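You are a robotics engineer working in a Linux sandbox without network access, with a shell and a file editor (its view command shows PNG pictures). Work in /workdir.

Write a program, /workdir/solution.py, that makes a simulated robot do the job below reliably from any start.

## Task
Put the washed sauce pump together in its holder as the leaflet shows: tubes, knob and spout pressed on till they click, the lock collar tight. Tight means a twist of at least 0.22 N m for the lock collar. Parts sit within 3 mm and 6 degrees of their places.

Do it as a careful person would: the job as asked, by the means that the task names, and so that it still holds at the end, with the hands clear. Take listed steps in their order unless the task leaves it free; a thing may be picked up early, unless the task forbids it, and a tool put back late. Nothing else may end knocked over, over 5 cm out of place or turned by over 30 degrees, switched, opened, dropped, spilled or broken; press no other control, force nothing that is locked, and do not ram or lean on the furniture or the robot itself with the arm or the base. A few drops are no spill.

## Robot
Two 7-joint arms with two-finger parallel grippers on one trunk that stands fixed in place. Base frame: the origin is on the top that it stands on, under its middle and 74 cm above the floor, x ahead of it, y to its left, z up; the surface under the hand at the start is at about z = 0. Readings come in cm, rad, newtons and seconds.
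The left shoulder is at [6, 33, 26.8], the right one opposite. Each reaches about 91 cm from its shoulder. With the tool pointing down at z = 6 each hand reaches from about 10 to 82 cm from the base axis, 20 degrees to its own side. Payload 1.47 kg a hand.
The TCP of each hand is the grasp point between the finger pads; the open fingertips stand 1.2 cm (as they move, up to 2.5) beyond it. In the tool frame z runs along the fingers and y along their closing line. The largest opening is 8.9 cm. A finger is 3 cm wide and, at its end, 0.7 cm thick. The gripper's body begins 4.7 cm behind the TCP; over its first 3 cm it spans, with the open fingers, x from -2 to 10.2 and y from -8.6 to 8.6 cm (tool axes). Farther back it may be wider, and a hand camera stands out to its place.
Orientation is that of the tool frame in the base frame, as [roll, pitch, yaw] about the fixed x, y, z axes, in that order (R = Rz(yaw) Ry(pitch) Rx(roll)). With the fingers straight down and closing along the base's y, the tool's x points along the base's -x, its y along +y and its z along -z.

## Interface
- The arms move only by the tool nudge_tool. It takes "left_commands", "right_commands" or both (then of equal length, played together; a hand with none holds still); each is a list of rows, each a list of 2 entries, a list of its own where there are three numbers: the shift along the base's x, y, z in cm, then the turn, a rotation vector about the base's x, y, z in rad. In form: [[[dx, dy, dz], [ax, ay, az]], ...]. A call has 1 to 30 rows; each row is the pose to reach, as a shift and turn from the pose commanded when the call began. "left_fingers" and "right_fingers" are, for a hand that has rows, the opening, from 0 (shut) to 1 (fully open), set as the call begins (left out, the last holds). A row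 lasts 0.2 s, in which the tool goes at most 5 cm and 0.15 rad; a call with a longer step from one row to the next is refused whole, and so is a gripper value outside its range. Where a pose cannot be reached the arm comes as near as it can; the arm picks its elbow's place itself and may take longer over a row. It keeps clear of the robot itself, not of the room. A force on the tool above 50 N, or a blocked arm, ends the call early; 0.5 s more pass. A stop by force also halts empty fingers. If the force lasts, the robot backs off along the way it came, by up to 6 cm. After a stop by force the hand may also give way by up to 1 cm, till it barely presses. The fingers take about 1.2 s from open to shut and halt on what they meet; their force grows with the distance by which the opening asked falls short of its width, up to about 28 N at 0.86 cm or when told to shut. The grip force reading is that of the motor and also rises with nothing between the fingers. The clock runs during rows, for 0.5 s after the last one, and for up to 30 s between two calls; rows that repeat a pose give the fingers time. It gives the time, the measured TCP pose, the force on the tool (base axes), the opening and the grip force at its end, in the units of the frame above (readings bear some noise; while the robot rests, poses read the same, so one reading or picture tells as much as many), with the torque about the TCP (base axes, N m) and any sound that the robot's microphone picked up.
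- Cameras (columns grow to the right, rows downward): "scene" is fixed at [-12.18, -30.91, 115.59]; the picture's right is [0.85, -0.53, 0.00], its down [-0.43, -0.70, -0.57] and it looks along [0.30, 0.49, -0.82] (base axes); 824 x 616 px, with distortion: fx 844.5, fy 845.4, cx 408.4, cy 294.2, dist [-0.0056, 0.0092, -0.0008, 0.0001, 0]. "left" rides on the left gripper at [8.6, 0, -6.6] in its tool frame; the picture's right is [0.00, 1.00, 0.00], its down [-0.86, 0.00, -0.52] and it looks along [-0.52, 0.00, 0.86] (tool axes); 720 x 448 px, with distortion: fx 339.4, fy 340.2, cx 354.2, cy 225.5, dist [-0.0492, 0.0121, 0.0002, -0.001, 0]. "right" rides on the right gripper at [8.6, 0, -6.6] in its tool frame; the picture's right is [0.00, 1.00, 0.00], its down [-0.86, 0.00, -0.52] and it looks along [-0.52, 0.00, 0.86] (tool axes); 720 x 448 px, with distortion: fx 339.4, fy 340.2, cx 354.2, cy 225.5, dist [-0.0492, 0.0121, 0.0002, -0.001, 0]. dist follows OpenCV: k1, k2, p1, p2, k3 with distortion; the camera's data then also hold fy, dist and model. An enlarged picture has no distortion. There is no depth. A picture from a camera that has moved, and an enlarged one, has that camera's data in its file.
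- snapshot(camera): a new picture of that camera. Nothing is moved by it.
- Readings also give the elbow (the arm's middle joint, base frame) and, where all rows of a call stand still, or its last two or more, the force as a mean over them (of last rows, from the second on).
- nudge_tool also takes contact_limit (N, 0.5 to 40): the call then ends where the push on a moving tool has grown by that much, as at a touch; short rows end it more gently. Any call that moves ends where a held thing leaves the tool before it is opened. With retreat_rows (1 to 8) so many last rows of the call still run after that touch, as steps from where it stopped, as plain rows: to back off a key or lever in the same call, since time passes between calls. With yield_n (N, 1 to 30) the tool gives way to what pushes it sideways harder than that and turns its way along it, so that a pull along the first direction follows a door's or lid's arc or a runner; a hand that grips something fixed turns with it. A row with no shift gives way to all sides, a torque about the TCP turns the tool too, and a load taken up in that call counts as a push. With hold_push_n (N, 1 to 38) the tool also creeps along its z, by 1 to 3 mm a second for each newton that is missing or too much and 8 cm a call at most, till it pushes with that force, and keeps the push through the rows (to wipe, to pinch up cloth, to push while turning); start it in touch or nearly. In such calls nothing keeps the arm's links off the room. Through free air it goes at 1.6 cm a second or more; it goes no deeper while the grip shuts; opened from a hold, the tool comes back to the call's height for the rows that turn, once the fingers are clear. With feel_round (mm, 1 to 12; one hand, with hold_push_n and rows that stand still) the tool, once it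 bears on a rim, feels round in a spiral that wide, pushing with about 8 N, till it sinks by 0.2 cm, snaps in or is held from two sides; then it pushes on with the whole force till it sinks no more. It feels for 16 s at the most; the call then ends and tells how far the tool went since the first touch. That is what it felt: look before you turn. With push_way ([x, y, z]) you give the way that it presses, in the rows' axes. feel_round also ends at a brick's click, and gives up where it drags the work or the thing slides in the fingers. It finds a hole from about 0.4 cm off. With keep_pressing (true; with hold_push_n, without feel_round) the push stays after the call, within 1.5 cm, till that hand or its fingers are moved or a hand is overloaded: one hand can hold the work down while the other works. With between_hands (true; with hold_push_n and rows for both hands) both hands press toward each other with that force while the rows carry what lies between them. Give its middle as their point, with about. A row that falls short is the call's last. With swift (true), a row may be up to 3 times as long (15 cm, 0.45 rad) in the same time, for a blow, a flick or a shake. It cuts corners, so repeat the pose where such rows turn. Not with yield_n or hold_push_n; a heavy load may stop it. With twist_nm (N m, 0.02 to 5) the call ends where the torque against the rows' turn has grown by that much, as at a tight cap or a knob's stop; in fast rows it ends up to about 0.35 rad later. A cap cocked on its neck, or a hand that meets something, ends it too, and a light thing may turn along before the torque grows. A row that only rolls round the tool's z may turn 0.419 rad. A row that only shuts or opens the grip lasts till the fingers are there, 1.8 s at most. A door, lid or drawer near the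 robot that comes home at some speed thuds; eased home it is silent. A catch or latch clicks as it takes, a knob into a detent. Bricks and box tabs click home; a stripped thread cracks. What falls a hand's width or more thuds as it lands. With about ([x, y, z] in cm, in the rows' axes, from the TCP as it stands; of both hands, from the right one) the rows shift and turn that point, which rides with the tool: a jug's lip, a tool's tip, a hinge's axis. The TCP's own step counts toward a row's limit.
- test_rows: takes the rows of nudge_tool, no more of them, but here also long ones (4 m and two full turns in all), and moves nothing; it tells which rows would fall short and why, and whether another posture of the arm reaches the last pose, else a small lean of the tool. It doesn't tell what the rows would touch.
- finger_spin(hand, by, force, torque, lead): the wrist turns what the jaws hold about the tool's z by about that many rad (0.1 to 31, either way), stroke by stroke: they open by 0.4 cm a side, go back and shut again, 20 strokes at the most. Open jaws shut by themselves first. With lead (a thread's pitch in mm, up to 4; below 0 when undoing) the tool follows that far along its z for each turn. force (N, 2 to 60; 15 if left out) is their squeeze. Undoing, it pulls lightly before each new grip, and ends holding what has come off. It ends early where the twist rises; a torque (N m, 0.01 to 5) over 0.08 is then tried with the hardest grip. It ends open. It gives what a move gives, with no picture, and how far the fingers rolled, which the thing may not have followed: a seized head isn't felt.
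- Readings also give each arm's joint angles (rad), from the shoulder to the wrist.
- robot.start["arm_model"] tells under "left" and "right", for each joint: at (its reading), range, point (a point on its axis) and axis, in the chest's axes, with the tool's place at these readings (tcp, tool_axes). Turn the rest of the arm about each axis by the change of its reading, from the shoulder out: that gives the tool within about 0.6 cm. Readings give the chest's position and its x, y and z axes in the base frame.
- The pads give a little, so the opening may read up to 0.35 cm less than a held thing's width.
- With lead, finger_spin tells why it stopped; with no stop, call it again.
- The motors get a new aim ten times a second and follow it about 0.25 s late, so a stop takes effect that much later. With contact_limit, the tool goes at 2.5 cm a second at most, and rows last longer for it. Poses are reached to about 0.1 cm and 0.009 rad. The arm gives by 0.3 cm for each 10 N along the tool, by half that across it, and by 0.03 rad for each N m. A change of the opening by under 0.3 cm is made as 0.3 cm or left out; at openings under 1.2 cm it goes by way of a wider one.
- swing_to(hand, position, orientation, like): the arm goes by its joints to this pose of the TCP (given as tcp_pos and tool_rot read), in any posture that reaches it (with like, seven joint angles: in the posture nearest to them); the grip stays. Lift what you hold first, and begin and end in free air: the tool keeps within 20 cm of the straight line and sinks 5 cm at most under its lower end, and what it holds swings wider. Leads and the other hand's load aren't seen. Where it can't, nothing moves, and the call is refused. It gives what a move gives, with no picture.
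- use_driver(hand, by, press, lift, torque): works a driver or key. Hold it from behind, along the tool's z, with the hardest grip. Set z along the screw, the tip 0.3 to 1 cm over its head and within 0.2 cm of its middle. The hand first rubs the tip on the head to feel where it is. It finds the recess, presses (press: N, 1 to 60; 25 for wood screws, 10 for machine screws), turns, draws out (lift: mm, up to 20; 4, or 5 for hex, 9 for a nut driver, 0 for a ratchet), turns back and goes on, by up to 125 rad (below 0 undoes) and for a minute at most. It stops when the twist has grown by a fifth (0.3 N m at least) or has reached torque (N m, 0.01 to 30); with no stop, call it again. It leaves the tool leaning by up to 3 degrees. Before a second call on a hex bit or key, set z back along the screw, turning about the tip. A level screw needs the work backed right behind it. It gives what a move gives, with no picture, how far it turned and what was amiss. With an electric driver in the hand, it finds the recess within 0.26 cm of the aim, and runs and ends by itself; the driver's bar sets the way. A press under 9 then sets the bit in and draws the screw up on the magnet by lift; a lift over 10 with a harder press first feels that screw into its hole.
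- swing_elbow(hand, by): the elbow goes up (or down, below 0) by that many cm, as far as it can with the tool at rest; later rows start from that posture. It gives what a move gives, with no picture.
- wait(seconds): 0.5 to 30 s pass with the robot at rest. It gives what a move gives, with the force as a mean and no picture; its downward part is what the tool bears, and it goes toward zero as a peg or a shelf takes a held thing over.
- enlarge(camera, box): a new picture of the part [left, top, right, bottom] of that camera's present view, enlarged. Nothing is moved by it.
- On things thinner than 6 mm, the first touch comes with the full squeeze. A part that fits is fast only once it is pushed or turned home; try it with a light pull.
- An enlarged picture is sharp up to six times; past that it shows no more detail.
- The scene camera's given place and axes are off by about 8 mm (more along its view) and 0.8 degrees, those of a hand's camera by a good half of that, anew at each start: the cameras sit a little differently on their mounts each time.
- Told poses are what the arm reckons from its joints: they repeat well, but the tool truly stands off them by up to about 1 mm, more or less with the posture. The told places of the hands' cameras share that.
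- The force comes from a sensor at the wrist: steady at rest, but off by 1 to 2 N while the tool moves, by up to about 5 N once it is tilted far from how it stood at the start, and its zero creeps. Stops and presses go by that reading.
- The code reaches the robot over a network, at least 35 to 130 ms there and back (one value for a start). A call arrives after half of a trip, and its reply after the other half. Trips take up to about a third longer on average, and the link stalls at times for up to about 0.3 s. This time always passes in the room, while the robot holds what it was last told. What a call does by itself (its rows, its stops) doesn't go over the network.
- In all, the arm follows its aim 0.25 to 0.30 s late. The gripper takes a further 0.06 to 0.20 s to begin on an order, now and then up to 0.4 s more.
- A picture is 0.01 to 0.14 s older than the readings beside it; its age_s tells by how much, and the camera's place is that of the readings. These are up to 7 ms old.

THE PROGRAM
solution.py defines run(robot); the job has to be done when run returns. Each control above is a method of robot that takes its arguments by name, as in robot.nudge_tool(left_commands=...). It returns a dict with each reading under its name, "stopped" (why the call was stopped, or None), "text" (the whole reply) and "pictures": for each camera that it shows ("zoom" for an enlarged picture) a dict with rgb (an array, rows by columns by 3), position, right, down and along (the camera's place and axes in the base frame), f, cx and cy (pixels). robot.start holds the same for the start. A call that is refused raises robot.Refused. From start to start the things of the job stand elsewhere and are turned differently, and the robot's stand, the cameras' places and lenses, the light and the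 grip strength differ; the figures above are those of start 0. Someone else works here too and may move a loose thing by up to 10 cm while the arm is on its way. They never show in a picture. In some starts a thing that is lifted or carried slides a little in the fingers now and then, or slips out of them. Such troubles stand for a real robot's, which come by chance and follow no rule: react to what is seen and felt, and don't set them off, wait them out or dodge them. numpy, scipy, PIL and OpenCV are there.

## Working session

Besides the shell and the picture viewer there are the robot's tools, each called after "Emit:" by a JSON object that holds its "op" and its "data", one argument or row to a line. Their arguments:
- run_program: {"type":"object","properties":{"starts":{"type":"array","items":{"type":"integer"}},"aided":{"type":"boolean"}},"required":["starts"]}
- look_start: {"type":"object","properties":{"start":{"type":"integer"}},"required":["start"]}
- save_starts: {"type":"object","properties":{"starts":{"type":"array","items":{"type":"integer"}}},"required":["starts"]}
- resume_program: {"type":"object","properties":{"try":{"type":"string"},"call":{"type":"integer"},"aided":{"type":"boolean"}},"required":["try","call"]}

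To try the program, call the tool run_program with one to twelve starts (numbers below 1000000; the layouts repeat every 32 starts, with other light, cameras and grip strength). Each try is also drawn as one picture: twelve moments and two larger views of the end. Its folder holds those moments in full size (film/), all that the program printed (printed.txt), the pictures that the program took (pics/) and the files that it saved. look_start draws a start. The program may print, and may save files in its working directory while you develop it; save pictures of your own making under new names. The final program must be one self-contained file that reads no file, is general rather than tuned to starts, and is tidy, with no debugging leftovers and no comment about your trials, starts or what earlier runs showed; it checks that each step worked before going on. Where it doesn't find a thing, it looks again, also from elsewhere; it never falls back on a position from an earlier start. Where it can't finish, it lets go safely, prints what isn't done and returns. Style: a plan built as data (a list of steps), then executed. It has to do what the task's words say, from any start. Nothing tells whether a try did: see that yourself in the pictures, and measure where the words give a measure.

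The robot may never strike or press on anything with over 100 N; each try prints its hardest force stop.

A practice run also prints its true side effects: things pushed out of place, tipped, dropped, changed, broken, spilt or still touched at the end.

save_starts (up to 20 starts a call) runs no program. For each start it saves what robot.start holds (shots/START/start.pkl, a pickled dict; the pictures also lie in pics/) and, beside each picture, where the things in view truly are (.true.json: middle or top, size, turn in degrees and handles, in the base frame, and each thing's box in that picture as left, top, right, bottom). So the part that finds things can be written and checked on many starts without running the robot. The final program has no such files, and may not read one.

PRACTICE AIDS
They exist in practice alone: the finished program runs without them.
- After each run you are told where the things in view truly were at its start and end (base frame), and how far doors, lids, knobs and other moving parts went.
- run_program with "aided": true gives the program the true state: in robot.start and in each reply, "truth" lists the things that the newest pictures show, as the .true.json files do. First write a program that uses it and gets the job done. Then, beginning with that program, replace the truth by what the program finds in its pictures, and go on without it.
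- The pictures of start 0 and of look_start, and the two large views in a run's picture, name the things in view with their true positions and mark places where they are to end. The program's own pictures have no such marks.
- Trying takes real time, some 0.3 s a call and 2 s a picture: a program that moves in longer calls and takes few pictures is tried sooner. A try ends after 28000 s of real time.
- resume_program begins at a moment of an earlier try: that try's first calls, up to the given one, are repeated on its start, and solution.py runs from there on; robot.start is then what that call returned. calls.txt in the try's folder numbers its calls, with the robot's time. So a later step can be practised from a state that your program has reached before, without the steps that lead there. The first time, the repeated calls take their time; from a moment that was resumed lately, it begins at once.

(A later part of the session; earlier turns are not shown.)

```bash
cd /workdir; cat src/d_*.py
```

```text
# ---------------------------------------------------------------- pictures

SLANTS = 8          # edges are sorted into so many directions
CELL = 4            # pixels to a cell of the maps of colours and of what is in the way


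def ramp(value, low, high):
    return np.clip((value - low) / (high - low), 0, 1)


def colour_maps(rgb):
    """For each colour, how well each pixel fits it (0 to 1), with the table taken as white."""
    image = cv2.resize(rgb, None, fx=0.5, fy=0.5, interpolation=cv2.INTER_AREA).astype(np.float32) + 4
    pale = image[-largest(-image) > 0.72 * largest(image)]
    pale = pale[pale[:, 1] >= np.percentile(pale[:, 1], 35)] if len(pale) else np.full((1, 3), 200)
    image /= np.median(pale, 0)
    light = largest(image)
    r, g, b = np.moveaxis(image, 2, 0) / (light + 0.08)
    maps = {"red": ramp(r - np.maximum(g, b), 0.15, 0.35), "green": ramp(g - np.maximum(r, b), 0.06, 0.2),
            "yellow": ramp(np.minimum(r, g) - b, 0.06, 0.16) * ramp(light, 0.45, 0.7),
            "blue": ramp(b - r, 0.17, 0.35)}
    maps["steel"] = 1 - np.maximum.reduce(list(maps.values()))
    maps.update({name: cv2.dilate(maps[name], np.ones((2, 2))) for name in ("red", "green", "yellow")})
    maps["black"] = maps["steel"] * ramp(light, 0.8, 0.6)
    return {name: (255 * fits).astype(np.uint8) for name, fits in maps.items()}


def edge_maps(image):
    """For each direction and then for any, the distance of each pixel from an edge of that direction, in quarter pixels."""
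    dx, dy = (cv2.Sobel(image, cv2.CV_16S, *order) for order in ((1, 0), (0, 1)))
    best = (dx.astype(np.float32) ** 2 + dy.astype(np.float32) ** 2).argmax(2)[..., None]
    dx, dy = (np.take_along_axis(d, best, 2)[..., 0] for d in (dx, dy))
    floor = max(3.5 * np.median(np.hypot(dx, dy)), 0.11 * np.median(image))
    edges = cv2.Canny(dx, dy, floor, 1.8 * floor, L2gradient=True) > 0
    slant = np.arctan2(dx, -dy) * SLANTS / np.pi
    maps = [~edges | (np.abs((slant - k + SLANTS / 2) % SLANTS - SLANTS / 2) > 0.85) for k in range(SLANTS)] + [~edges]
    return np.array([(4 * cv2.distanceTransform(m.astype(np.uint8), cv2.DIST_L2, 3).clip(0, 63)).astype(np.uint8)
                     for m in maps])


def camera_pose(picture):
    axes = Rotation.from_matrix(np.transpose([picture[name] for name in ("right", "down", "along")]))
    return pose(picture["position"], axes.as_matrix())


class View:
    """A picture, made ready for matching shapes to it; balls (x, y, z, radius) stand for the robot."""

    def __init__(self, picture, mount_error, balls):
        rgb = np.ascontiguousarray(picture["rgb"])
        self.size = np.array(rgb.shape[1::-1])
        self.f, self.centre = np.array([picture["f"], picture.get("fy", picture["f"])]), (picture["cx"], picture["cy"])
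        if picture.get("dist") is not None:
            K = np.array([[self.f[0], 0, self.centre[0]], [0, self.f[1], self.centre[1]], [0, 0, 1]])
            rgb = cv2.undistort(rgb, K, np.array(picture["dist"], float))
        self.told, self.mount_error = camera_pose(picture), mount_error
        self.balls, self.fingers, self.tool = balls, [], None
        self.image = cv2.GaussianBlur(rgb, (0, 0), 0.8)
        self.colours, self.edges = colour_maps(rgb), edge_maps(self.image)
        busy = cv2.blur((self.edges[SLANTS] < 4).astype(np.float32), (2 * round(self.f[0] / 90) + 1,) * 2)[::2, ::2]
        self.colours["coil"] = (self.colours["steel"] * ramp(busy, 0.1, 0.3)).astype(np.uint8)
        self.drawn, self.ranges = {}, None

    @property
    def camera(self):
        return self.told @ self.mount_error

    def pixels(self, points):
        """For points in the camera's frame, their pixels and whether they lie in the picture."""
        u, v = (points[..., k] / np.maximum(points[..., 2], 1) * float(self.f[k]) + float(self.centre[k]) for k in (0, 1))
        return u, v, (points[..., 2] > 1) & (u > 1) & (v > 1) & (u < self.size[0] - 3) & (v < self.size[1] - 3)

    def robot_ranges(self, rays, limit=np.inf):
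        """How many of their lengths rays from the camera go until they meet the robot."""
        eye, lengths = self.camera[:3, 3], np.linalg.norm(rays, axis=1)
        ways, radii = (self.balls[:, :3] - eye).astype(np.float32), self.balls[:, 3].astype(np.float32)
        along = unit(rays).astype(np.float32) @ ways.T
        hit = (along > 0) & (np.sum(ways ** 2, 1) - along ** 2 < radii ** 2)
        met = np.where(hit, along - radii / 2, np.inf).min(1, initial=np.inf) / lengths
        return np.min([met] + [thing.trace(eye, rays, limit) for thing in self.fingers], 0)

    def draw(self, things):
        """Notes how far off the robot and these things are in each cell of the picture."""
        v, u = np.mgrid[CELL / 2:self.size[1] + CELL / 2:CELL, CELL / 2:self.size[0] + CELL / 2:CELL]
        rays = np.c_[(np.c_[u.ravel(), v.ravel()] - self.centre) / self.f, np.ones(u.size)] @ self.camera[:3, :3].T
        drawn, self.drawn = self.drawn, {}
        for thing in (None, *things):
            key = thing and (thing.kind, thing.T.tobytes(), self.mount_error.tobytes())
            if key not in drawn:
                drawn[key] = (thing.trace(self.camera[:3, 3], rays) if thing else self.robot_ranges(rays)).astype(np.float16)
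            self.drawn[key] = drawn[key]
        self.ranges = np.min(list(self.drawn.values()), 0).astype(np.float32).reshape(u.shape)

    def sample(self, points):
        """For points in the camera's frame, their whole pixels and whether they can be seen."""
        u, v, seen = self.pixels(points)
        u, v = ((w + 0.5).astype(np.int32) * seen for w in (u, v))
        return u, v, seen & (points[..., 2] < self.ranges.take(v // CELL * self.ranges.shape[1] + u // CELL) + 0.4)

    def evidence(self, shape, poses, tolerance, count):
        """For poses of a shape: the sum and the weight of the votes of its edges, and of its colours."""
        relative = (inverse(self.camera) @ poses).astype(np.float32)
        R, origin = relative[:, :3, :3], relative[:, None, :3, 3]
        places, tangents, facing = shape.outline(-(origin @ R)[:, 0], count)
        places, tangents = apply(relative, places), tangents @ np.swapaxes(R, 1, 2)
        u, v, seen = self.sample(places)
        du, dv = (tangents[..., k] - places[..., k] / np.maximum(places[..., 2], 1) * tangents[..., 2] for k in (0, 1))
        slant = np.rint(np.arctan2(dv, du) * (SLANTS / np.pi)).astype(np.int32)
        width = 4 * np.hypot(1.2, tolerance * self.f[0] / np.maximum(origin[..., 2], 5), dtype=np.float32)
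        pixel, area = v * int(self.size[0]) + u, int(self.size.prod())
        along, across = (1 / (1 + (self.edges.take((slant + k & SLANTS - 1) * area + pixel) / width) ** 2)
                         for k in (0, SLANTS // 2))
        weight = (seen & facing) * np.minimum(np.abs(du) + np.abs(dv), 1)
        votes = [(weight * (along - 0.35 * across)).sum(1), weight.sum(1), 0, 0]
        for colour, points in shape.paints:
            u, v, seen = self.sample(apply(relative, points))
            votes[2] += (self.colours[colour][v // 2, u // 2] * seen).sum(1) / 255
            votes[3] += seen.sum(1)
        return np.array(np.broadcast_arrays(*votes))

    def outline(self, thing, others):
        """The places and tangents of those edge points of a thing that are in sight, in its own frame."""
        camera = self.camera
        eye = camera[:3, 3]
        places, tangents, seen = (found[0] for found in thing.shape.outline(local(thing.T, eye)[None]))
        rays = apply(thing.T, places) - eye
        seen &= self.pixels(rays @ camera[:3, :3])[2]
        seen &= np.abs(np.sum(unit(rays) * (tangents @ thing.T[:3, :3].T), 1)) < 0.95
        seen[seen] = self.robot_ranges(rays[seen], 1) > 1
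        for other in (thing, *others) if seen.any() else ():
            seen[seen] = other.trace(eye, rays[seen], 1) > 1
        return places[seen], tangents[seen]

    def offsets(self, places, tangents, span):
        """For edge points: the direction across the edge, how far off that way (within about span)
        the picture has an edge, how clear that is, and the size of a pixel there."""
        camera = self.camera
        across = unit(np.cross(places - camera[:3, 3], tangents))
        pixel = local(camera, places)[:, 2] / self.f[0]
        reach = np.hypot(span, 1.5 * pixel)
        marks = np.linspace(-2, 2, 1 + 2 * int(np.clip(np.mean(2.5 * reach / pixel), 5, 40)))
        lines = places[:, None] + (reach[:, None] * marks)[..., None] * across[:, None]
        profile = 0
        for along in (-0.07, 0, 0.07):
            u, v, _ = self.pixels(local(camera, lines + along * tangents[:, None]).astype(np.float32))
            profile += cv2.remap(self.image, u, v, cv2.INTER_LINEAR, borderMode=cv2.BORDER_REPLICATE) / 3
        slope = np.linalg.norm(np.gradient(profile, marks[1] - marks[0], axis=1), axis=2) * (pixel / reach)[:, None]
        left, middle, right = slope[:, :-2], slope[:, 1:-1], slope[:, 2:]
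        faint = (2.5 + 0.028 * profile[:, 1:-1, 1]) * max(1, 0.5 + 2.5 * span)
        clearness = (middle >= np.maximum(left, right)) * middle ** 2 / (middle ** 2 + faint ** 2)
        peak = np.arange(len(places)), (clearness * np.exp(-marks[1:-1] ** 2 / 2)).argmax(1)
        between = 0.5 * (left - right)[peak] / np.minimum((left - 2 * middle + right)[peak], -1e-6)
        offset = reach * (marks[1:-1][peak[1]] + between.clip(-0.5, 0.5) * (marks[1] - marks[0]))
        return across, offset, clearness[peak], pixel


def nudged(T, twist, about):
    return shifted(turned(T, twist[..., 3:], about), twist[..., :3])


def fit(thing, views, slack, span, others=(), axes=np.eye(3), pivot=None, mount_slack=0.0):
    """Moves a thing so that its edges lie on those of the pictures; gives the share of them that do.

    slack is how far it is expected to shift along and turn about the given axes.  With
    mount_slack the error of the camera's mount, which the views share, is fitted as well."""
    start, mount = thing.T, views[0].mount_error.copy()
    pivot = thing.middle if pivot is None else pivot
    scales, x = np.r_[slack, np.broadcast_to(mount_slack, 6)], np.zeros(12)
    spans = np.geomspace(span, 0.05, 3 + int(np.log2(span / 0.05)))
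    for span in spans:
        if span in spans[[0, -2]]:
            outlines = [(view, *view.outline(thing, others)) for view in views]
        rows = [np.zeros((0, 15))]
        for view, places, tangents in (outline for outline in outlines if len(outline[1])):
            places = apply(thing.T, places)
            across, offset, clearness, pixel = view.offsets(places, tangents @ thing.T[:3, :3].T, span)
            eye, R = view.camera[:3, 3], view.camera[:3, :3]
            rows.append(np.c_[across @ axes, np.cross(places - pivot, across) @ axes, -across @ R,
                              -np.cross(places - eye, across) @ R, offset, clearness, np.hypot(0.02, 0.5 * pixel)])
        rows = np.concatenate(rows)
        J, (offset, clearness, noise) = rows[:, :12] * scales, rows[:, 12:].T
        step = np.zeros(12)
        for _ in range(4):
            weight = 0.15 * clearness / noise ** 2 / (1 + ((offset - J @ step) / np.hypot(span / 2, noise)) ** 2) ** 2
            step = np.linalg.solve(J.T * weight @ J + np.eye(12), J.T * weight @ offset - x)
        x += step
        twists = (x * scales).reshape(4, 3)
        thing.T = nudged(start, (twists[:2] @ axes.T).ravel(), pivot)
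        views[0].mount_error[:] = mount @ pose(twists[2], rotation(twists[3]))
    return np.sum(clearness / (1 + ((offset - J @ step) / (2 * noise)) ** 4)) / (len(rows) + 5)


def fit_swivelled(thing, *arguments):
    """Like fit, but the spout, which turns easily about its hub, is tried from several turns."""
    turns = steps(-0.24, 0.24, 0.06) if thing.kind == "spout" else [0.0]
    tries = [Thing(thing.kind, thing.T @ pose(axes=spin(turn))) for turn in turns]
    qualities = [fit(tried, *arguments) for tried in tries]
    thing.T = tries[np.argmax(qualities)].T
    return max(qualities)


# ---------------------------------------------------------------- finding things

# The ways in which a part can lie on the table, as turns about its x and then about y (degrees).
RESTS = {
    "ball": ((0, 0),), "barrel": ((0, 0), (0, 87), (0, 180)), "tube": ((0, 0), (0, 93), (0, 180)),
    "spring": ((0, 0), (0, 90)), "plunger": ((0, 0), (0, 96)), "cover": ((0, 0),),
    "collar": ((0, 0), (0, 90), (0, 180)), "ring": ((0, 0), (0, 90)),
    "knob": ((0, 0), (0, 63), (0, 90), (0, 180)), "spout": ((0, 0), (90, 9), (-90, 9), (180, 4)),
}


def rests(kind):
    """The poses in which a part lies on the table, with the middle of its main solid over the origin."""
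    shape = SHAPES[kind]
    axes = Rotation.from_euler("xy", RESTS[kind], degrees=True).as_matrix()
    core = (shape.solids[0].low + shape.solids[0].high) / 2
    return pose(-(axes @ core) * [1, 1, 0] - apply(pose(axes=axes), shape.skin(0.3))[..., 2].min(1)[:, None] * UP, axes)


def match(shape, poses, views, tolerance, count, doubt=0.04):
    """How well the pictures show a shape at each of these poses (0 to 1); doubt weighs what is out of sight."""
    votes, middles = np.zeros((4, len(poses))), apply(poses, shape.middle[None])[:, 0]
    for view in views:
        u, v, _ = view.pixels(points := local(view.camera, middles))
        margin = 0.5 * shape.reach * view.f[0] / points[:, 2].clip(3)
        within = np.flatnonzero((points[:, 2] > 3) & (np.abs(np.c_[u, v] - view.size / 2)
                                                     < view.size / 2 + margin[:, None]).all(1))
        for chunk in np.array_split(within, 1 + len(within) * count // 30000) if len(within) else ():
            votes[:, chunk] += view.evidence(shape, poses[chunk], tolerance, count)
    doubt *= np.sqrt(len(views))
    colour = votes[2] / (votes[3] + doubt * 16) if shape.paints else 1
    count = min(count, shape.edge_count)
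    return votes[0] / (votes[1] + doubt * count) * (0.15 + 0.85 * colour ** 2)


def hints(colour, points, views):
    """For points, the share of the views that show that colour and an edge close by."""
    votes, seeing = np.zeros(len(points)), np.zeros(len(points))
    for view in views:
        u, v, seen = view.sample(seen_as := local(view.camera, points))
        width = view.f[0] / np.median(seen_as[seen, 2]) if seen.any() else 1
        near = cv2.dilate(view.colours[colour], np.ones((int(0.5 * width) + 1,) * 2))[v // 2, u // 2] / 255
        votes += seen * near * (view.edges[SLANTS, v, u] < min(250, 4 * 1.7 * width))
        seeing += seen
    return votes / (seeing + 0.2)


def distinct(kind, poses, scores, count, apart):
    """The best poses that differ from each other."""
    ends = {"ball": [], "ring": [], "spring": [], "cover": [(4, 0, 0)], "spout": [(4, 0, 0), (0, 0, 0)]}
    marks = apply(poses, np.array([SHAPES[kind].middle, *ends.get(kind, [(0, 0, 0)])])).reshape(len(poses), -1)
    chosen, left = [], np.argsort(-scores)[:100 * count]
    while len(left) and len(chosen) < count:
        chosen.append(left[0])
        left = left[np.linalg.norm(marks[left] - marks[left[0]], axis=1) > apart]
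    return poses[chosen]


def climb(kind, poses, rate, spread, freedom=np.ones(6)):
    """The few best poses that random steps, ever smaller, lead to from the best of these."""
    shape = SHAPES[kind]
    poses = distinct(kind, poses, rate(poses, 0.8 * spread, 36), 70, 2 * spread)
    freedom = freedom / np.repeat([1, max(0.8 * shape.reach, 2.5)], 3)
    for keep in (50, 36, 24, 16, 10, 7, 5, 4):
        twists = RANDOM.normal(size=(len(poses), 36, 6)) * RANDOM.uniform(0.2, 1.2, (len(poses), 36, 1))
        twists[:, 0] = 0
        tries = nudged(poses[:, None], spread * freedom * twists, apply(poses, shape.middle[None]))
        scores = rate(tries.reshape(-1, 4, 4), 0.7 * spread, 110).reshape(len(poses), -1)
        poses = distinct(kind, tries[np.arange(len(poses)), scores.argmax(1)], scores.max(1), keep, 0.8)
        spread *= 0.78
    return poses


def place_fixture(kind, views, middles, yaws, spread, blur):
    """The likeliest pose of a thing that stands flat on the table, in views that disagree by about blur."""
    def rate(poses, tolerance, count):
        return match(SHAPES[kind], poses, views, max(tolerance, blur), 2 * count, doubt=0.8)

    guesses = pose(middles[:, None], spin(yaws)).reshape(-1, 4, 4) @ pose(-SHAPES[kind].middle * [1, 1, 0])
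    poses = climb(kind, guesses, rate, spread, np.array([1, 1, 0, 0, 0, 1]))
    return Thing(kind, poses[0]), rate(poses[:1], blur, 200)[0]


def first_guesses(kind, views, region, reliefs):
    """Poses of a part, lying in each of its ways, wherever in the region the pictures hint at it."""
    shape, guesses = SHAPES[kind], []
    core = (shape.solids[0].low + shape.solids[0].high) / 2
    spots = region(np.clip(0.2 * shape.reach, 0.45, 1.0))
    tops = [relief.top(spots, 0.8).clip(None, 3)[:, None] for relief in reliefs]
    places = np.r_[spots + tops[0] * UP, (spots + tops[1] * UP)[(tops[1] > tops[0] + 0.3)[:, 0]]]
    for rest in rests(kind):
        likely = places[hints(shape.solids[0].colour, places + apply(rest, core[None]), views) > 0.5]
        turns = spin(ROUND if kind in ("cover", "spout") or 0.1 < lean(rest) < 3 else ROUND[:1])
        level = (pose(likely[:, None], turns) @ rest).reshape(-1, 4, 4)
        leaning = level[RANDOM.integers(len(level), size=min(8 * len(level), 6000))] if len(level) else level
        twists = RANDOM.normal((0, 0, 0.3, 0, 0, 0), (0.3, 0.3, 0.4, 0.35, 0.35, 0.1), (len(leaning), 6))
        guesses += [level, nudged(leaning, twists, apply(leaning, core[None])[:, 0])]
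    return np.concatenate(guesses)


def search(kind, views, region, fixed, others):
    """The likeliest place of a part in a region, and a score for it (0 to 1).

    fixed are the things that it may lie on but not under, others the rest of the known things."""
    shape, ground, everything = SHAPES[kind], Relief(fixed), Relief(fixed + others)
    hull = scatter(shape.skin(0.3), 40)
    inner = shape.middle + 0.8 * (hull - shape.middle)
    for view in views:
        view.draw(fixed + others)

    def rate(poses, tolerance, count):
        scores = match(shape, poses, views, tolerance, count)
        best = np.argsort(-scores)[:6000]
        points, middles = apply(poses[best], hull), apply(poses[best], shape.middle[None])[:, 0]
        sunk, afloat = -ground.gap(points, 0.1) - 0.2 - tolerance, everything.gap(points, 0.4) - 0.2
        faults = 0.06 * sunk.clip(0, 5) + 0.04 * afloat.clip(0)
        for other in others:
            apart = np.linalg.norm(middles - other.middle, axis=1)
            near = np.flatnonzero(apart < shape.reach + other.shape.reach)
            inside = other.shape.depth(local(other.T, apply(poses[best[near]], inner))) > -0.1
            faults[near] += 0.5 * inside.mean(1) + (apart[near] < 0.9) * (other.kind == kind)
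        rated = np.full(len(poses), -9.0)
        rated[best] = scores[best] - faults
        return rated

    guesses = first_guesses(kind, views, region, (ground, everything))
    if not len(guesses):
        return None, 0
    poses = climb(kind, guesses, rate, np.clip(0.15 * shape.reach, 0.45, 0.75))
    scores = rate(poses, 0.07, 300)
    things = [Thing(kind, T) for T in poses[scores >= scores.max() - 0.12]]
    qualities = np.array([refine(thing, views, everything, fixed + others) for thing in things])
    scores = (rate(np.array([thing.T for thing in things]), 0.06, 400) + qualities) / 2
    return things[scores.argmax()], scores.max()


def clash(thing, others):
    """How deep a thing reaches into others."""
    points = thing.points(0.3)
    return max(other.shape.depth(local(other.T, points)).max() for other in others)


def refine(thing, views, relief, others, span=0.2):
    """Fits a lying part to the pictures: flat on the table or the rack, unless they show it to be propped up."""
    free, turn = Thing(thing.kind, thing.T), 0.25 / max(thing.shape.reach, 2.5)
    best = fit(free, views, [span, span, 0.2, turn, turn, turn], span, others)
    sunk = -free.points(0.3)[:, 2].min()
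    if sunk > 0.1:
        sight = np.mean([view.camera[:3, 3] for view in views], 0) - free.middle
        free.T = shifted(free.T, sunk * (sight / sight[2] if len(views) == 1 else UP))
        best = fit(free, views, [span, span, 0, turn / 2, turn / 2, turn], span, others)
    if thing.kind == "ball":
        free.T = pose(free.middle - free.shape.middle)
    thing.T, ways = free.T, rests(thing.kind)
    up = free.T[2, :3]
    if thing.kind in ("cover", "spout"):
        ups = ways[:, 2, :3]
    else:
        ups = ways[:, 2, :3] @ spin(azimuth(-up)).T
    nearest = ups[np.argmax(ups @ up)]
    level = Thing(thing.kind, turned(free.T, tipping(free.T[:3, :3] @ nearest, UP), free.middle))
    lowest = level.points(0.3)[:, 2].min()
    floor = min((0, RACK), key=lambda z: abs(z - lowest))
    if abs(lowest - floor) < 0.45 and nearest @ up > 0.98:
        level.T = shifted(level.T, (floor - lowest) * UP)
        quality = fit(level, views, [span, span, 0, 0, 0, turn], span, others)
        points = level.points(0.3)
        likely = (np.abs(relief.top(points, 0.3) - floor).max() < 0.1
                  or np.abs(points - free.points(0.3))[:, 2].max() < 0.22)
        if (quality > best - (0.2 if likely else 0.05) and relief.gap(points, 0.1) < 0.9
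                and clash(level, others) < max(0.25, clash(free, others) + 0.1)):
            thing.T, best = level.T, quality
    thing.T = shifted(thing.T, max(0, -thing.points(0.3)[:, 2].min()) * UP)
    return best
```

```bash
cd /workdir; cat src/e_*.py
```

```text
# ---------------------------------------------------------------- what stands where

# Where each part's lower end lies in the finished pump, in the foot's frame.
SEATS = {"ball 1": (*BIG, 2.65), "ball 2": (*SMALL, 2.65), "barrel": (*BIG, 2.6), "tube": (*SMALL, 2.6),
         "spring": (*BIG, 4.1), "plunger": (*BIG, 8.6), "cover": (0, 0, 10.5), "collar": (*BIG, 11.4),
         "ring 1": (*BIG, 13.0), "ring 2": (*BIG, 14.2), "knob": (*BIG, 17.45), "spout": (*SMALL, 13.25)}
# The order in which parts are looked for, and the least score at which each counts as found.
WANTED = {"cover": 0.42, "knob": 0.4, "spout": 0.42, "plunger": 0.32, "barrel": 0.42, "tube": 0.42,
          "ring 1": 0.3, "ring 2": 0.3, "ball 1": 0.35, "ball 2": 0.35, "collar": 0.45, "spring": 0.45}
# Where the hand stops to look over the table: x, y and yaw (degrees) in the station's frame.
SURVEY = ((16, 28, 180), (-5.4, 20, 180), (-5.4, 0, 180), (-5.4, -20, 180), (16, -28, 180), (3, -10, -90),
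          (13.4, -20, 0), (-7, -20, 0), (13.4, 0, 0), (-7, 20, 0), (13.4, 20, 0), (3, 18, 90))
SECOND_SURVEY = ((24, 32, 180), (4, 34, 135), (-14, 30, 180), (-14, 8, 135), (-14, -12, 180), (0, -32, -135),
                 (20, -34, -135), (22, -26, -45), (4, -32, 0), (-14, -10, -45), (8, 10, 45), (20, 30, 45))
SURVEY_HEIGHT = 31.0
TABLE = ((-36, -39.5), (34, 38.5))          # the corners of this job's part of the table
LEAFLET_RANGE = ((25, -18), (36, 8))        # where the leaflet's middle may stand
WORK_ROOM = (7.5, 9.0)                      # so far round the foot's middle the hand needs room
TUBE_PEG = (14.5, 16, RACK)
MOUNT_SLACK = (0.4, 0.4, 0.8, 0.01, 0.01, 0.01)


def kind_of(name):
    return name.split()[0]


def grid(low, high, spacing):
    return np.stack(np.meshgrid(*(steps(a, b, spacing) for a, b in zip(low, high)), 0.0), -1).reshape(-1, 3)


class Scene:
    """What is known of the things on the table, and the looking that keeps it so."""

    def __init__(self, rig):
        self.rig, self.arm = rig, rig.left
        self.mount = inverse(self.arm.tool) @ camera_pose(rig.readings["pictures"]["left"])
        self.mount_error = np.eye(4)
        self.station = self.foot = None
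        self.leaflets = []
        self.parts, self.built = {}, set()
        self.unfound = Counter()    # how often each part was looked for in vain since it was last in the hand
        self.stale = False          # whether something may have moved since the last survey

    # -- things

    def fixtures(self):
        return [self.station, self.foot, Thing("neighbour", self.station.T), Thing("mast", pose()), *self.leaflets]

    def things(self, without=None):
        return self.fixtures() + [part for part in self.parts.values() if part is not without]

    def loose(self):
        return [name for name in self.parts if name not in self.built]

    def seat(self, name):
        return self.foot.T @ pose(SEATS[name], spin(-np.pi / 2))

    def pump(self, before=None):
        """The parts of the finished pump, or those that are built in before a given one."""
        return [Thing(kind_of(name), self.seat(name)) for name in itertools.takewhile(lambda name: name != before, SEATS)]

    def lying_on(self, part):
        """The names of the loose parts that lie over this one."""
        own, found = Relief([part]), []
        for name in self.loose():
            other = self.parts[name]
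            if other is not part and np.linalg.norm(other.middle - part.middle) < other.shape.reach + part.shape.reach:
                points = other.points(0.3)
                heights = own.top(points, 0.1)
                if np.sum(heights > 0) > 3 and np.mean((points[:, 2] - heights)[heights > 0]) > 0:
                    found.append(name)
        return found

    def crowds_the_foot(self, part):
        """Whether a part lies on the foot, or stands where the hand has to go."""
        x, y, z = np.abs(local(self.foot.T, part.points(0.5))).T
        return np.any(((x < WORK_ROOM[0]) & (y < WORK_ROOM[1]) & (z > 3.8)) | ((x < 3) & (y < 5.5)))

    def lose(self, name):
        self.parts.pop(name, None)
        self.built.discard(name)
        self.stale = True

    # -- pictures

    def view(self, picture, own=True):
        """A picture of the working hand's camera, or of another, with the robot as it stands."""
        arms = [np.c_[arm.balls(arm.joints[None])[0], arm.radii][(arm.link < 6) | (arm is not self.arm) | (not own)]
                for arm in (self.rig.left, self.rig.right)]
        view = View(picture, self.mount_error if own else np.eye(4), np.concatenate(arms + [POLE_BALLS]))
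        if own:
            view.tool = view.told @ inverse(self.mount)
            view.fingers = [Thing(finger_shape(round(self.arm.width, 1)), view.tool)]
        return view

    def picture(self, *things, margin=1.2):
        """A new picture of the hand's camera, enlarged round the given points if there are any."""
        self.rig.call("wait", seconds=0.5)
        lens = self.rig.first_pictures["left"]
        if things:
            points = local(self.arm.tool @ self.mount @ self.mount_error, np.concatenate(things))
            depth, size = points[:, 2:].clip(3), np.array(lens["rgb"].shape[1::-1]) - 1
            pixels = lens["f"] * points[:, :2] / depth + (lens["cx"], lens["cy"])
            low = (pixels - lens["f"] * margin / depth).min(0).clip(0, size)
            high = (pixels + lens["f"] * margin / depth).max(0).clip(0, size)
            half = size / 2 * max(((high - low) / size).max(), 0.25)
            middle = ((low + high) / 2).clip(half, size - half)
            if half[0] < 0.45 * size[0]:
                box = np.r_[middle - half, middle + half].round().astype(int).tolist()
                return self.view(self.rig.call("enlarge", camera="left", box=box)["pictures"]["zoom"])
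        return self.view(self.rig.call("snapshot", camera="left")["pictures"]["left"])

    def tour(self, stops):
        """Pictures from those of the survey's stops that the hand can reach."""
        arm, relief, views = self.arm, Relief(self.things()), []
        for x, y, yaw in stops:
            k = arm.polar(self.station.T @ pose((x, y, SURVEY_HEIGHT), downward(np.radians(yaw)))[None])
            k[:, [0, 3]] = k[:, [0, 3]].clip([29, -2.7], [62, 2.7])
            if arm.go(arm.from_polar(k)[0], relief, floor=SURVEY_HEIGHT - 4, opening=WIDEST):
                views.append(self.picture())
        return views

    # -- finding the fixtures

    def place_station(self, views, middles, yaws):
        for view in views:
            view.draw([])
        plates, score = place_fixture("plates", views, middles, yaws, 1.6, 1.0)
        self.station, self.foot = Thing("station", plates.T), Thing("foot", plates.T)
        return score

    def find_station(self):
        """Finds the blue holder and rack roughly, in pictures taken from where the robot stands."""
        pictures = [self.rig.call("snapshot", camera=name)["pictures"][name] for name in ("scene", "left", "right")]
        score = self.place_station([self.view(picture, own=False) for picture in pictures],
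                                   grid((10, -40), (60, 70), 2.0), ROUND)
        (x0, y0), (x1, y1) = LEAFLET_RANGE
        self.leaflets = [Thing("leaflet", self.station.T @ pose((x - SHAPES["leaflet"].middle[0], y, 0)))
                         for x in (x0 + 3, x1 - 3) for y in (y0, y1)]
        return score > 0.04

    def calibrate(self, views):
        """Fits the station, the error of the camera's mount and the leaflet to the pictures of a survey."""
        first = Thing("plates", self.station.T)
        self.place_station(views, first.middle * [1, 1, 0] + grid((-4, -4), (4, 4), 1.0),
                           azimuth(first.T[:3, 0]) + steps(-0.15, 0.15, 0.05))
        fits = []
        for depth in (0, 1.2, -1.2):
            self.mount_error[:] = pose((0, 0, depth))
            plates = Thing("plates", self.station.T)
            for span in (2.0, 0.6):
                quality = fit(plates, views, [1, 1, 0, 0, 0, 0.05], span, mount_slack=MOUNT_SLACK)
            fits.append((quality, plates.T, self.mount_error.copy()))
        quality, self.station.T, self.mount_error[:] = max(fits, key=lambda found: found[0])
        self.foot.T = self.station.T
        for view in views:
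            view.draw([self.station])
        leaflet, score = place_fixture("leaflet", views, apply(self.station.T, grid(*LEAFLET_RANGE, 0.8)),
                                       azimuth(self.station.T[:3, 0]) + steps(-0.16, 0.16, 0.03), 0.7, 0.2)
        if score > 0.1:
            self.leaflets = [leaflet]
        return quality > 0.62

    # -- finding the parts

    def spots(self, spacing):
        """Points of the table where a part may lie."""
        spots = apply(self.station.T, grid(*TABLE, spacing))
        return spots[(spots[:, 0] > -7) & (Relief(self.fixtures() + self.bases()).top(spots, 0.1) < 5)]

    def bases(self):
        return [Thing("base", pose(arm.shoulder * [1, 1, 0])) for arm in (self.rig.left, self.rig.right)]

    def shown(self, part, views):
        """How well the pictures show a part where it is taken to be (0 to 1), and how much of it is in sight."""
        others = self.things(without=part)
        sight = sum(len(view.outline(part, others)[0]) for view in views) / part.shape.edge_count
        for view in views:
            view.draw(others)
        quality = fit(Thing(part.kind, part.T), views, np.zeros(6), 0.05, others)
        return (quality + match(part.shape, part.T[None], views, 0.06, 400)[0]) / 2, sight

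    def least_score(self, name):
        """The score at which a part counts as seen: the lower, the longer it has been missed."""
        return WANTED[name] * max(0.88 ** self.unfound[name], 0.55)

    def take_stock(self, views):
        """Forgets the parts that a survey does not show where they were, and looks for all that are missing."""
        for name in self.loose():
            part, others = self.parts[name], self.things(without=self.parts[name])
            score, sight = self.shown(part, views)
            if sight > 0.4 and score < WANTED[name] + 0.2:
                refine(part, views, Relief(others), others, span=0.3)
                if self.shown(part, views)[0] < self.least_score(name):
                    self.lose(name)
        tube = Thing("tube", self.station.T @ pose(TUBE_PEG))
        if "tube" not in self.parts and fit(tube, views, [0.2, 0.2, 0, 0.02, 0.02, 0], 0.2, self.fixtures()) > 0.45:
            self.parts["tube"] = tube
        for name in (name for name in WANTED if name not in self.parts):
            fixed = self.fixtures() + self.bases() + [self.parts[built] for built in self.built if built != "cover"]
            part, score = search(kind_of(name), views, self.spots, fixed, list(self.parts.values()))
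            if score > self.least_score(name):
                self.parts[name] = part
            else:
                self.unfound[name] += 1
        self.stale = False

    def look_closely(self, name):
        """Brings a loose part's pose up to date from a new picture."""
        part = self.parts[name]
        view, others = self.picture(part.points(1.0)), self.things(without=part)
        refine(part, [view], Relief(others), others, span=0.3)
        score, sight = self.shown(part, [view])
        if sight > 0.08 and score < 0.75 * self.least_score(name):
            self.lose(name)
            raise Trouble(f"the {part.kind} is not where it was")

    def measure_load(self, view, slack):
        """Fits the thing in the hand to a picture; slack is in tool axes.  False if the picture does not bear it out."""
        load, grip = self.arm.load, apply(view.tool, (tip(self.arm.width) - 0.6) * UP[None])[0]
        held = Thing(load.kind, view.tool @ load.T)
        quality = fit_swivelled(held, [view], slack, max(slack[:3]), self.things(), view.tool[:3, :3], grip)
        if quality > 0.35:
            load.T = inverse(view.tool) @ held.T
        return quality > 0.35
```

```bash
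cd /workdir; cat src/f_*.py
```

```text
# ---------------------------------------------------------------- taking and setting down

@dataclass
class Grasp:
    """A way to take a part: the tool's pose in the part's frame, the width held and the opening to come with."""
    T: np.ndarray
    width: float
    opening: float


# How each part is held when it is built in: its width there, and the point (x, z) between the fingertips.
FITTING = {"ball": (1.3, 0, 0.25), "barrel": (3.6, 0, 8.0), "tube": (1.6, 0, 8.0), "spring": (2.5, 0, 3.2),
           "plunger": (1.0, 0, 7.2), "cover": (5.6, 2, 0.2), "collar": (4.7, 0, 0.5), "ring": (2.6, 0, 0.25),
           "knob": (3.8, 0, 1.1), "spout": (2.8, 0, 0.9)}
# Where a part can be held to be moved, the best place first: its width, and a point (x, z) between the pads.
HOLDS = {
    "ball": ((1.3, 0, 0.65),),
    "barrel": tuple((3.6, 0, z) for z in (9.2, 5.0, 4.0, 2.4, 0.9)),
    "tube": (*((1.6, 0, z) for z in (9.8, 5.0, 11.3, 3.5)), (2.8, 0, 1.0)),
    "spring": ((2.5, 0, 3.3), (2.5, 0, 2.25)),
    "plunger": (*((1.0, 0, z) for z in (7.5, 5.5, 4.0, 9.2, 2.5)), (2.9, 0, 0.7)),
    "cover": tuple((5.6, x, 0.6) for x in (0, 2, -2, 4, -4)),
    "collar": ((4.7, 0, 1.1), (4.7, 0, 0.5)),
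    "ring": ((2.6, 0, 0.8),),
    "knob": ((3.8, 0, 2.0), (2.2, 0, 0.7)),
    "spout": ((2.8, 0, 2.0), (2.8, 0, 0.9)),
}
KEYED = ("cover", "spout")          # the parts that are not round
TWO_ENDED = ("spring", "ring")      # the parts that have no top and bottom
SQUAT = ("ring", "collar", "knob", "spout")     # the parts that may be let go a little over the table
# The cover can also be pinched lengthwise, with a finger's corner in its big hole: middle (x) and width.
PINCHES = ((-4.87, 2.26), (2.87, 6.26))
# Where on the pad an anchor may lie (across, back from the tip), and what that costs.
PAD_SPOTS = ((0, 1.2, 0), (0, 0.7, 0.2), (0, 0.4, 0.4), (0.7, 0.7, 0.6), (-0.7, 0.7, 0.6), (0.8, 0.4, 1.0),
             (-0.8, 0.4, 1.0), (1.2, 0.3, 2.0), (-1.2, 0.3, 2.0))
# How far each finger opens, the margin round the gripper, and what that costs.
CLEARANCES = ((1.0, 1.2, 0), (0.9, 0.6, 0.4), (0.6, 0.4, 1.0), (0.35, 0.2, 2.5))
FREE_RANGE = ((-17, -34, 0), (17, 35, 2 * np.pi))       # where parts may be set down: x, y, yaw in the station's frame
STEEPEST = np.radians(64)
EASY = 2.6          # a grasp that costs less has room to spare
SQUEEZE = 1.0       # so far under a part's width the fingers are told to shut
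SHOVE = 6.0         # so far a part is pushed where no grasp fits
EMPTY_FLOOR = 12.0  # the empty hand crosses the table no lower than this


def end_for_end(kind):
    return turned(pose(), [0, np.pi, 0], SHAPES[kind].middle)


def pinches(middle, width):
    """Tool poses in the cover's frame that put the fingers' corners into its thickness, on its centre line."""
    pitches = np.radians([22, 30, 40, 50, -22, -30, -40, -50])
    axes = downward(np.array([-np.pi / 2, np.pi / 2]))[:, None] @ rotation(np.outer(pitches, [0, 1, 0]))
    corners = np.c_[-1.6 * np.sign(pitches), 0 * pitches, 0 * pitches + tip(width)]
    aside = (0.6 / np.tan(2 * pitches) * [[1], [-1]])[..., None] * [0, 1, 0]
    return pose((middle, 0, 0.17) + aside - (axes @ corners[..., None])[..., 0], axes).reshape(-1, 4, 4)


def fouls(shape, grasps, width):
    """For grasps, whether the fingers would shut on or beside an edge that stands out beyond the width."""
    x, y, z = np.abs(apply(inverse(grasps), shape.creases[:, 0]) - (tip(width) - 3) * UP).T
    return ((x < 1.75) & (y > width / 2 + 0.1) & (y < width / 2 + 1.7) & (z < 3.3)).any(0)


@functools.cache
def grasp_tables(kind, fitting):
    """The ways to hold a part: for each, the width held, tool poses in the part's frame and their costs."""
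    if fitting and kind != "ball":
        (width, x, z), yaws = FITTING[kind], ROUND[:1] if kind in KEYED else ROUND
        return [(width, pose((x, 0, z + tip(width)), downward(yaws)), 0 * yaws)]
    yaws = ROUND[::12] if kind == "cover" else ROUND
    axes = (downward(yaws)[:, None] @ rotation(np.outer(ROUND, [0, 1, 0]))).reshape(-1, 3, 3)
    tables = {}
    for (rank, (width, x, z)), (across, back, cost) in itertools.product(enumerate(HOLDS[kind]), PAD_SPOTS):
        grasps = pose((x, 0, z) - axes @ (across, 0, tip(width) - back), axes)
        grasps = grasps[~fouls(SHAPES[kind], grasps, width) & (back < 0.5 or kind != "ball")]
        grasps = np.r_[grasps, end_for_end(kind) @ grasps] if kind in TWO_ENDED else grasps
        tables.setdefault(width, []).append((grasps, np.full(len(grasps), 0.1 * rank + cost)))
    return ([(width, *map(np.concatenate, zip(*found))) for width, found in tables.items()]
            + [(width, pinches(middle, width), 1.0) for middle, width in PINCHES if kind == "cover"])


def levelled(part):
    """The pose of a round part spun about its own axis so that its y axis is level."""
    if part.kind == "ball":
        return pose(part.middle - part.shape.middle)
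    if part.kind in KEYED:
        return part.T
    T = part.T @ end_for_end(part.kind) if part.kind in TWO_ENDED and lean(part.T) > 2 else part.T
    axis = T[:3, 2]
    return pose(T[:3, 3], rotation(tipping(UP, axis)) @ spin(azimuth(axis) if 0.4 < lean(T) < 2.7 else 0.0))


def is_upright(part):
    return lean(levelled(part)) < 0.06


def lift_needed(tools, hand):
    """For tool poses, how much higher the gripper has to be to stay over the table; endless if it leans too far."""
    fingers, body = ((tools[..., 2, :3] @ corners_of(points).T).min(-1) + tools[..., 2, 3]
                     for points in (hand.fingers, hand.body))
    steep = (np.pi - lean(tools) < STEEPEST) & (np.abs(tools[..., 2, 1]) < 0.55)
    return np.where(steep, np.maximum(0.14 - fingers, 0.8 - body).clip(0), np.inf)


def landings(kind, grasps, width):
    """For grasps, the best way to set the part down, upright if that can be: its cost, its pose at
    the origin, and how far over the table it has to be let go."""
    ways = rests(kind)
    costs = np.where(lean(ways) < 0.1, 0, 3 + 4 * lean(ways))
    if kind in TWO_ENDED:
        ways, costs = np.r_[ways, ways @ end_for_end(kind)], np.r_[costs, costs]
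    spins = np.pi / 2 - azimuth(grasps[:, :3, 1]) + [[0], [np.pi]]
    ways = (ways[:, None, None] @ pose(axes=spin(spins * (kind not in KEYED)))).reshape(2 * len(ways), -1, 4, 4)
    tools = ways @ grasps
    lifts = lift_needed(tools, Hand(width))
    costs = np.repeat(costs, 2)[:, None] + 1.5 * (np.pi - lean(tools)) + 3 * np.abs(tools[..., 2, 1]) + 1.2 * lifts + (lifts > 0)
    costs[lifts > (1.7 if kind in SQUAT else 0)] = np.inf
    best = costs.argmin(0), np.arange(len(grasps))
    return costs[best], ways[best], lifts[best]


def alike(tools, tool):
    return np.linalg.norm((tools - tool) * [2, 2, 2, 1], axis=(-2, -1)) < 1.5


def clear_grasps(part, fitting, obstacles, failed):
    """The grasps that the gripper has room for, each after its cost; tool poses like the failed ones cost more."""
    own, others, found = Relief([part]), Relief(obstacles), []
    for width, grasps, costs in grasp_tables(part.kind, fitting):
        tools, shut = part.T @ grasps, Hand(width)
        costs = costs + 1.5 * (np.pi - lean(tools)) + 6 * np.abs(tools[:, 2, 1])
        costs += sum(3 * alike(tools, tool) for tool in failed)
        keep = np.flatnonzero(lift_needed(tools, shut) == 0)
        keep = keep[shut.clears(others, tools[keep], 0.1)]
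        keep = keep[part.shape.depth(apply(grasps[keep], shut.fingers)).max(1, initial=0) < 0.07]
        if len(keep) and not fitting:
            costs[keep] += landings(part.kind, grasps[keep], width)[0]
            keep = keep[costs[keep] < np.inf]
        for gap, margin, cost in CLEARANCES:
            hand = Hand(width + 2 * gap)
            fits = hand.clears(others, tools[keep], margin)
            fits[fits] = hand.clears(own, tools[keep[fits]], 0.2)
            found += [(costs[k] + cost, Grasp(grasps[k], width, width + 2 * gap)) for k in keep[fits]]
            keep = keep[~fits]
    return found


def clear_shoves(part, obstacles, count=8000):
    """Ways to push a part toward open ground with the shut fingers: cost, and the first and last tool pose."""
    others, hand, points, ways = Relief(obstacles), Hand(0.0), part.points(0.3), spin(ROUND)[:, :, 0]
    lanes = points + steps(0, SHOVE, 0.5)[:, None, None] * ways[:, None, None]
    free = np.flatnonzero(others.gap(lanes, 0.1).min(1) > min(0, others.gap(points, 0.1)) - 0.15)
    if not len(free):
        return []
    chosen, aims = RANDOM.choice(free, count), RANDOM.choice(points, count) - 0.5 * UP
    room, rear, ways = others.distance(lanes[:, -1]).min(1)[chosen], (points @ ways.T).min(0)[chosen], ways[chosen]
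    tools = pose(axes=rotation(RANDOM.normal(0, 0.45, (count, 3)) * [1, 1, 0]) @ downward(RANDOM.uniform(0, 2 * np.pi, count)))
    corners = apply(tools, corners_of(hand.fingers))
    behind = np.sum(aims * ways, 1) - rear + RANDOM.uniform(0.8, 3, count)
    tools = shifted(tools, aims - behind[:, None] * ways - corners[np.arange(count), corners[..., 2].argmin(1)])
    costs = (0.5 * (5 - room).clip(0) + 1.5 * (np.pi - lean(tools)) + aims[:, 2] - points[:, 2].min()
             + 2 * np.abs(np.cross(aims - part.middle, ways)[:, 2]) / part.shape.reach)
    keep = np.flatnonzero(lift_needed(shifted(tools, -0.1 * UP), hand) == 0)
    for along in steps(0, SHOVE + 1.5, 0.6):
        keep = keep[hand.clears(others, shifted(tools[keep], along * ways[keep]), 0.3)]
    keep = keep[hand.clears(Relief([part]), tools[keep], 0.3)]
    return [(costs[k], (tools[k], shifted(tools[k], (SHOVE + 1.5) * ways[k]))) for k in keep]


class Handler:
    """Takes parts up and sets them down."""

    def __init__(self, scene):
        self.scene, self.arm = scene, scene.arm
        self.holding = None         # the name of the part in the hand
        self.failed = []            # the tool poses of grasps that have not worked

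    # -- planning

    def reachable(self, options, tool_of, relief):
        """Those of the options (cost, choice) whose tool pose the arm reaches, the cheapest first."""
        options = sorted(options, key=lambda option: option[0])
        for first in range(0, len(options), 120):
            costs = self.arm.approaches(np.array([tool_of(choice) for _, choice in options[first:first + 120]]), relief)[0]
            yield from sorted(((cost + 0.5 * effort, choice) for (cost, choice), effort in zip(options[first:], costs)
                               if effort < np.inf), key=lambda option: option[0])

    def remoteness(self, spots):
        """How awkward it is for the hand to work at these spots of the table."""
        own, other = (np.linalg.norm((spots - arm.shoulder)[..., :2], axis=-1) for arm in (self.arm, self.scene.rig.right))
        return 0.3 * (np.abs(own - 41) - 13).clip(0) + 0.2 * (24 - other).clip(0)

    def grasps(self, part, fitting, obstacles):
        part.T = levelled(part)
        return self.reachable(clear_grasps(part, fitting, obstacles, self.failed), lambda grasp: part.T @ grasp.T,
                              Relief(obstacles + [part]))

    def cheapest(self, part, fitting, obstacles):
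        return next(self.grasps(part, fitting, obstacles), (np.inf,))[0]

    def shoves(self, part):
        others = self.scene.things(without=part)
        shoves = [(cost + self.remoteness(ends[1][:3, 3]), ends) for cost, ends in clear_shoves(part, others)]
        return self.reachable(shoves, lambda ends: ends[0], Relief(others))

    def free_places(self, part, grasp):
        """Poses for a part at free spots of the table where the arm can set it down with this grasp."""
        scene = self.scene
        things = scene.things(without=part) + scene.pump() + scene.bases()
        relief, (_, (resting,), (lift,)) = Relief(things), landings(part.kind, grasp.T[None], grasp.width)
        resting = shifted(resting, -Thing(part.kind, resting).middle * [1, 1, 0])
        marks = RANDOM.uniform(*FREE_RANGE, (4000, 3))
        places = scene.station.T @ pose(marks * [1, 1, 0], spin(marks[:, 2])) @ resting
        outlines, spots = apply(places, scatter(part.shape.skin(0.3), 24)), places[:, :3, 3]
        room = relief.distance(outlines).min(1)
        costs = (0.5 * (6 - room).clip(0) + self.remoteness(spots) + RANDOM.uniform(0, 0.7, len(room))
                 + 0.15 * (17 - np.linalg.norm(marks[:, :2], axis=1)).clip(0)
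                 + 0.01 * np.linalg.norm(spots - part.middle, axis=1))
        fits = (room > 1.8) & (largest(np.abs(local(scene.station.T, outlines)) - (*WORK_ROOM, 99)).min(1) > 0.5)
        fits[fits] = Hand(grasp.width + 1.6).clears(relief, shifted(places[fits] @ grasp.T, (lift + 0.3) * UP), 0.8)
        return (place for _, place in self.reachable(zip(costs[fits], places[fits]),
                                                     lambda place: shifted(place @ grasp.T, lift * UP), relief))

    def good_places(self, part, grasp):
        """The free places, first those from which the part is easy to take for building in or for standing up."""
        obstacles, poor = self.scene.things(without=part) + self.scene.pump(), []
        for place in itertools.islice(self.free_places(part, grasp), 30):
            moved = Thing(part.kind, place)
            cost = self.cheapest(moved, is_upright(moved), obstacles) - EASY * (not is_upright(moved))
            if cost < EASY:
                yield place
            else:
                poor.append((cost, place))
        yield from (place for _, place in sorted(poor, key=lambda option: option[0]))

    def lookout(self, tool, opening, relief):
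        """A pose drawn back from a grasp, from which the hand's camera sees the part."""
        hand, above = Hand(opening), shifted(tool, 2.5 * UP)
        for rise in (0, 2, 4, 6):
            lookout = shifted(above, rise * UP - 4 * tool[:3, 2])
            way = pose(np.linspace(above[:3, 3], lookout[:3, 3], 8)[1:], tool[:3, :3])
            if hand.clears(relief, way, 0.2).all():
                return lookout
        return shifted(tool, 6.5 * UP)

    def is_handy(self, name):
        """Whether a part stands upright and can be taken as it is built in, beside the pump as it will then be."""
        scene, part = self.scene, self.scene.parts[name]
        if not is_upright(part) or scene.lying_on(part) or scene.crowds_the_foot(part):
            return False
        others = scene.things(without=part)
        cost = self.cheapest(part, True, others + scene.pump(before=name))
        return cost < EASY or cost < self.cheapest(part, False, others) + 0.5

    def neighbours(self, part, waiting):
        """The names of the loose parts near this one, the nearest first."""
        apart = {name: np.linalg.norm(self.scene.parts[name].middle - part.middle) - self.scene.parts[name].shape.reach
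                 for name in self.scene.loose() if name not in waiting}
        return sorted((name for name in apart if apart[name] < part.shape.reach + 8), key=apart.get)

    def in_the_way(self, part, waiting):
        """The names of the loose parts that keep the gripper from this one."""
        near = {name: self.scene.parts[name] for name in self.neighbours(part, waiting)}
        fixed = [thing for thing in self.scene.things(without=part) if thing not in near.values()]
        for _, grasp in self.grasps(part, False, fixed):
            hand, tools = Hand(grasp.opening), (part.T @ grasp.T)[None]
            return [name for name in near if not hand.clears(Relief([near[name]]), tools, 0.6)[0]]
        return []

    # -- moves

    def approach(self, part, fitting):
        """Goes to the lookout of the best grasp that works, and gives that grasp or None."""
        relief, tried = Relief(self.scene.things()), []
        for _, grasp in itertools.islice(self.grasps(part, fitting, self.scene.things(without=part)), 400):
            tool = part.T @ grasp.T
            if len(tried) < 15 and not any(alike(tool, other) for other in tried):
                tried.append(tool)
                if ((fitting or next(self.free_places(part, grasp), None) is not None)
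                        and self.arm.go(self.lookout(tool, grasp.opening, relief), relief,
                                        [shifted(tool, 2.5 * UP), tool], EMPTY_FLOOR, grasp.opening)):
                    return grasp
        return None

    def take(self, name, fitting):
        """Takes a part up, as it is built in or to move it; False if there is no grasp for it."""
        arm, scene, part = self.arm, self.scene, self.scene.parts[name]
        grasp = self.approach(part, fitting)
        if not grasp:
            return False
        self.failed.append(part.T @ grasp.T)
        scene.look_closely(name)
        tool = part.T @ grasp.T
        if not arm.move(shifted(tool, 2.5 * UP), contact_limit=4):
            arm.settle(shifted(tool, 2.5 * UP))
            arm.sink(tool, 0.4, 4)
        reached = np.linalg.norm(arm.tool[:3, 3] - tool[:3, 3]) < 0.3
        if reached:
            arm.fingers(grasp.width - SQUEEZE)
        if not reached or abs(arm.width - grasp.width) > 0.3:
            arm.fingers(grasp.opening)
            arm.rise(3)
            scene.lose(name)
            raise Trouble(f"the fingers did not {'shut on' if reached else 'reach'} the {part.kind}")
        self.failed.pop()
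        held = inverse(arm.tool) @ part.T
        held[:3, :3] = rotation([1, 0, 1] * turn_between(held, inverse(grasp.T))) @ held[:3, :3]
        held[1, 3] = inverse(grasp.T)[1, 3]
        if part.kind == "ball":
            held = pose(Thing("ball", held).middle, downward(0.0)) @ pose(-part.shape.middle)
        arm.load, arm.load_width, self.holding = Thing(part.kind, held), arm.width, name
        del scene.parts[name], scene.unfound[name]
        if fitting:
            scene.measure_load(scene.picture(arm.held.points(1.0)), [0.3, 0.12, 0.02, 0.005, 0.01, 0.05])
        arm.rise(2.5)
        return True

    def let_go(self, gap):
        """Opens the fingers by so much a side."""
        arm = self.arm
        self.scene.parts[self.holding] = arm.held
        arm.load = self.holding = None
        arm.fingers(arm.load_width + 2 * gap)

    def set_down(self):
        """Sets the part in the hand down on a free spot."""
        arm, scene, name = self.arm, self.scene, self.holding
        grasp, relief = Grasp(inverse(arm.load.T), arm.width, arm.width), Relief(scene.things())
        lift = landings(arm.load.kind, grasp.T[None], grasp.width)[2][0]
        for place in itertools.islice(self.good_places(arm.held, grasp), 8):
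            tool = shifted(place @ grasp.T, lift * UP)
            if arm.go(shifted(tool, 1.5 * UP), relief, [tool]):
                break
        else:
            raise Trouble(f"no free place was found for the {arm.load.kind}")
        scene.measure_load(scene.picture(arm.held.points(1.0)), [0.15, 0.05, 0.3, 0.01, 0.08, 0.02])
        tool = shifted(place @ inverse(arm.load.T), lift * UP)
        arm.move(shifted(tool, 1.2 * UP))
        arm.sink(shifted(tool, -0.8 * UP), 0.2, 2.5)
        self.let_go(0.8)
        scene.parts[name].T = place
        arm.travel(arm.line(arm.aim, shifted(arm.aim, 2.5 * UP), self.lookout(arm.aim, arm.width, Relief(scene.things()))))
        scene.look_closely(name)

    def shove(self, name):
        """Pushes a part along the table with the shut fingers; False if there is no room for that."""
        arm, scene = self.arm, self.scene
        for _, (start, end) in itertools.islice(self.shoves(scene.parts[name]), 12):
            if arm.go(shifted(start, 4 * UP), Relief(scene.things()), [start, end], EMPTY_FLOOR, 0.0):
                if not arm.sink(start, 0.4, 4):
                    arm.sink(end, 0.3, 7)
                    arm.move(shifted(arm.aim, 0.5 * unit((start - end)[:3, 3])))
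                arm.rise(4)
                scene.lose(name)
                return True
        return False

    def move_aside(self, name, waiting=()):
        """Moves a part to a free spot and stands it up there; where no grasp fits, it makes room or pushes the part."""
        scene, part = self.scene, self.scene.parts[name]
        blockers = [other for other in scene.lying_on(part) if other not in waiting]
        if not blockers and self.take(name, False):
            return self.set_down()
        blockers = blockers or self.in_the_way(part, (name, *waiting))
        if not blockers and not self.shove(name):
            blockers = self.neighbours(part, (name, *waiting))
            if not blockers:
                raise Trouble(f"no grasp was found for the {part.kind}")
        return self.move_aside(blockers[0], (*waiting, name)) if blockers else None

    def locate(self, name):
        """Makes sure that the table is known and this part is found on it."""
        scene = self.scene
        if scene.stale:
            scene.take_stock(scene.tour(SURVEY))
        if name not in scene.parts and "cover" in scene.loose() and scene.parts["cover"].middle[2] > 0.6:
            self.move_aside("cover")
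            scene.take_stock(scene.tour(SURVEY))
        if name not in scene.parts:
            scene.take_stock(scene.tour(SECOND_SURVEY))
        if name not in scene.parts:
            scene.stale = True
            raise Trouble(f"the {kind_of(name)} was not found")

    def make_handy(self, name):
        for _ in range(6):
            self.locate(name)
            if self.is_handy(name):
                return
            self.move_aside(name)
        raise Trouble(f"the {kind_of(name)} could not be laid ready")

    def empty_hand(self):
        """After a trouble: notes a part that has left the fingers, or sets down one that is still in them."""
        arm = self.arm
        if arm.load_gone:
            self.scene.lose(self.holding)
            arm.load = self.holding = None
            arm.rise(3)
        elif arm.load:
            self.set_down()
```

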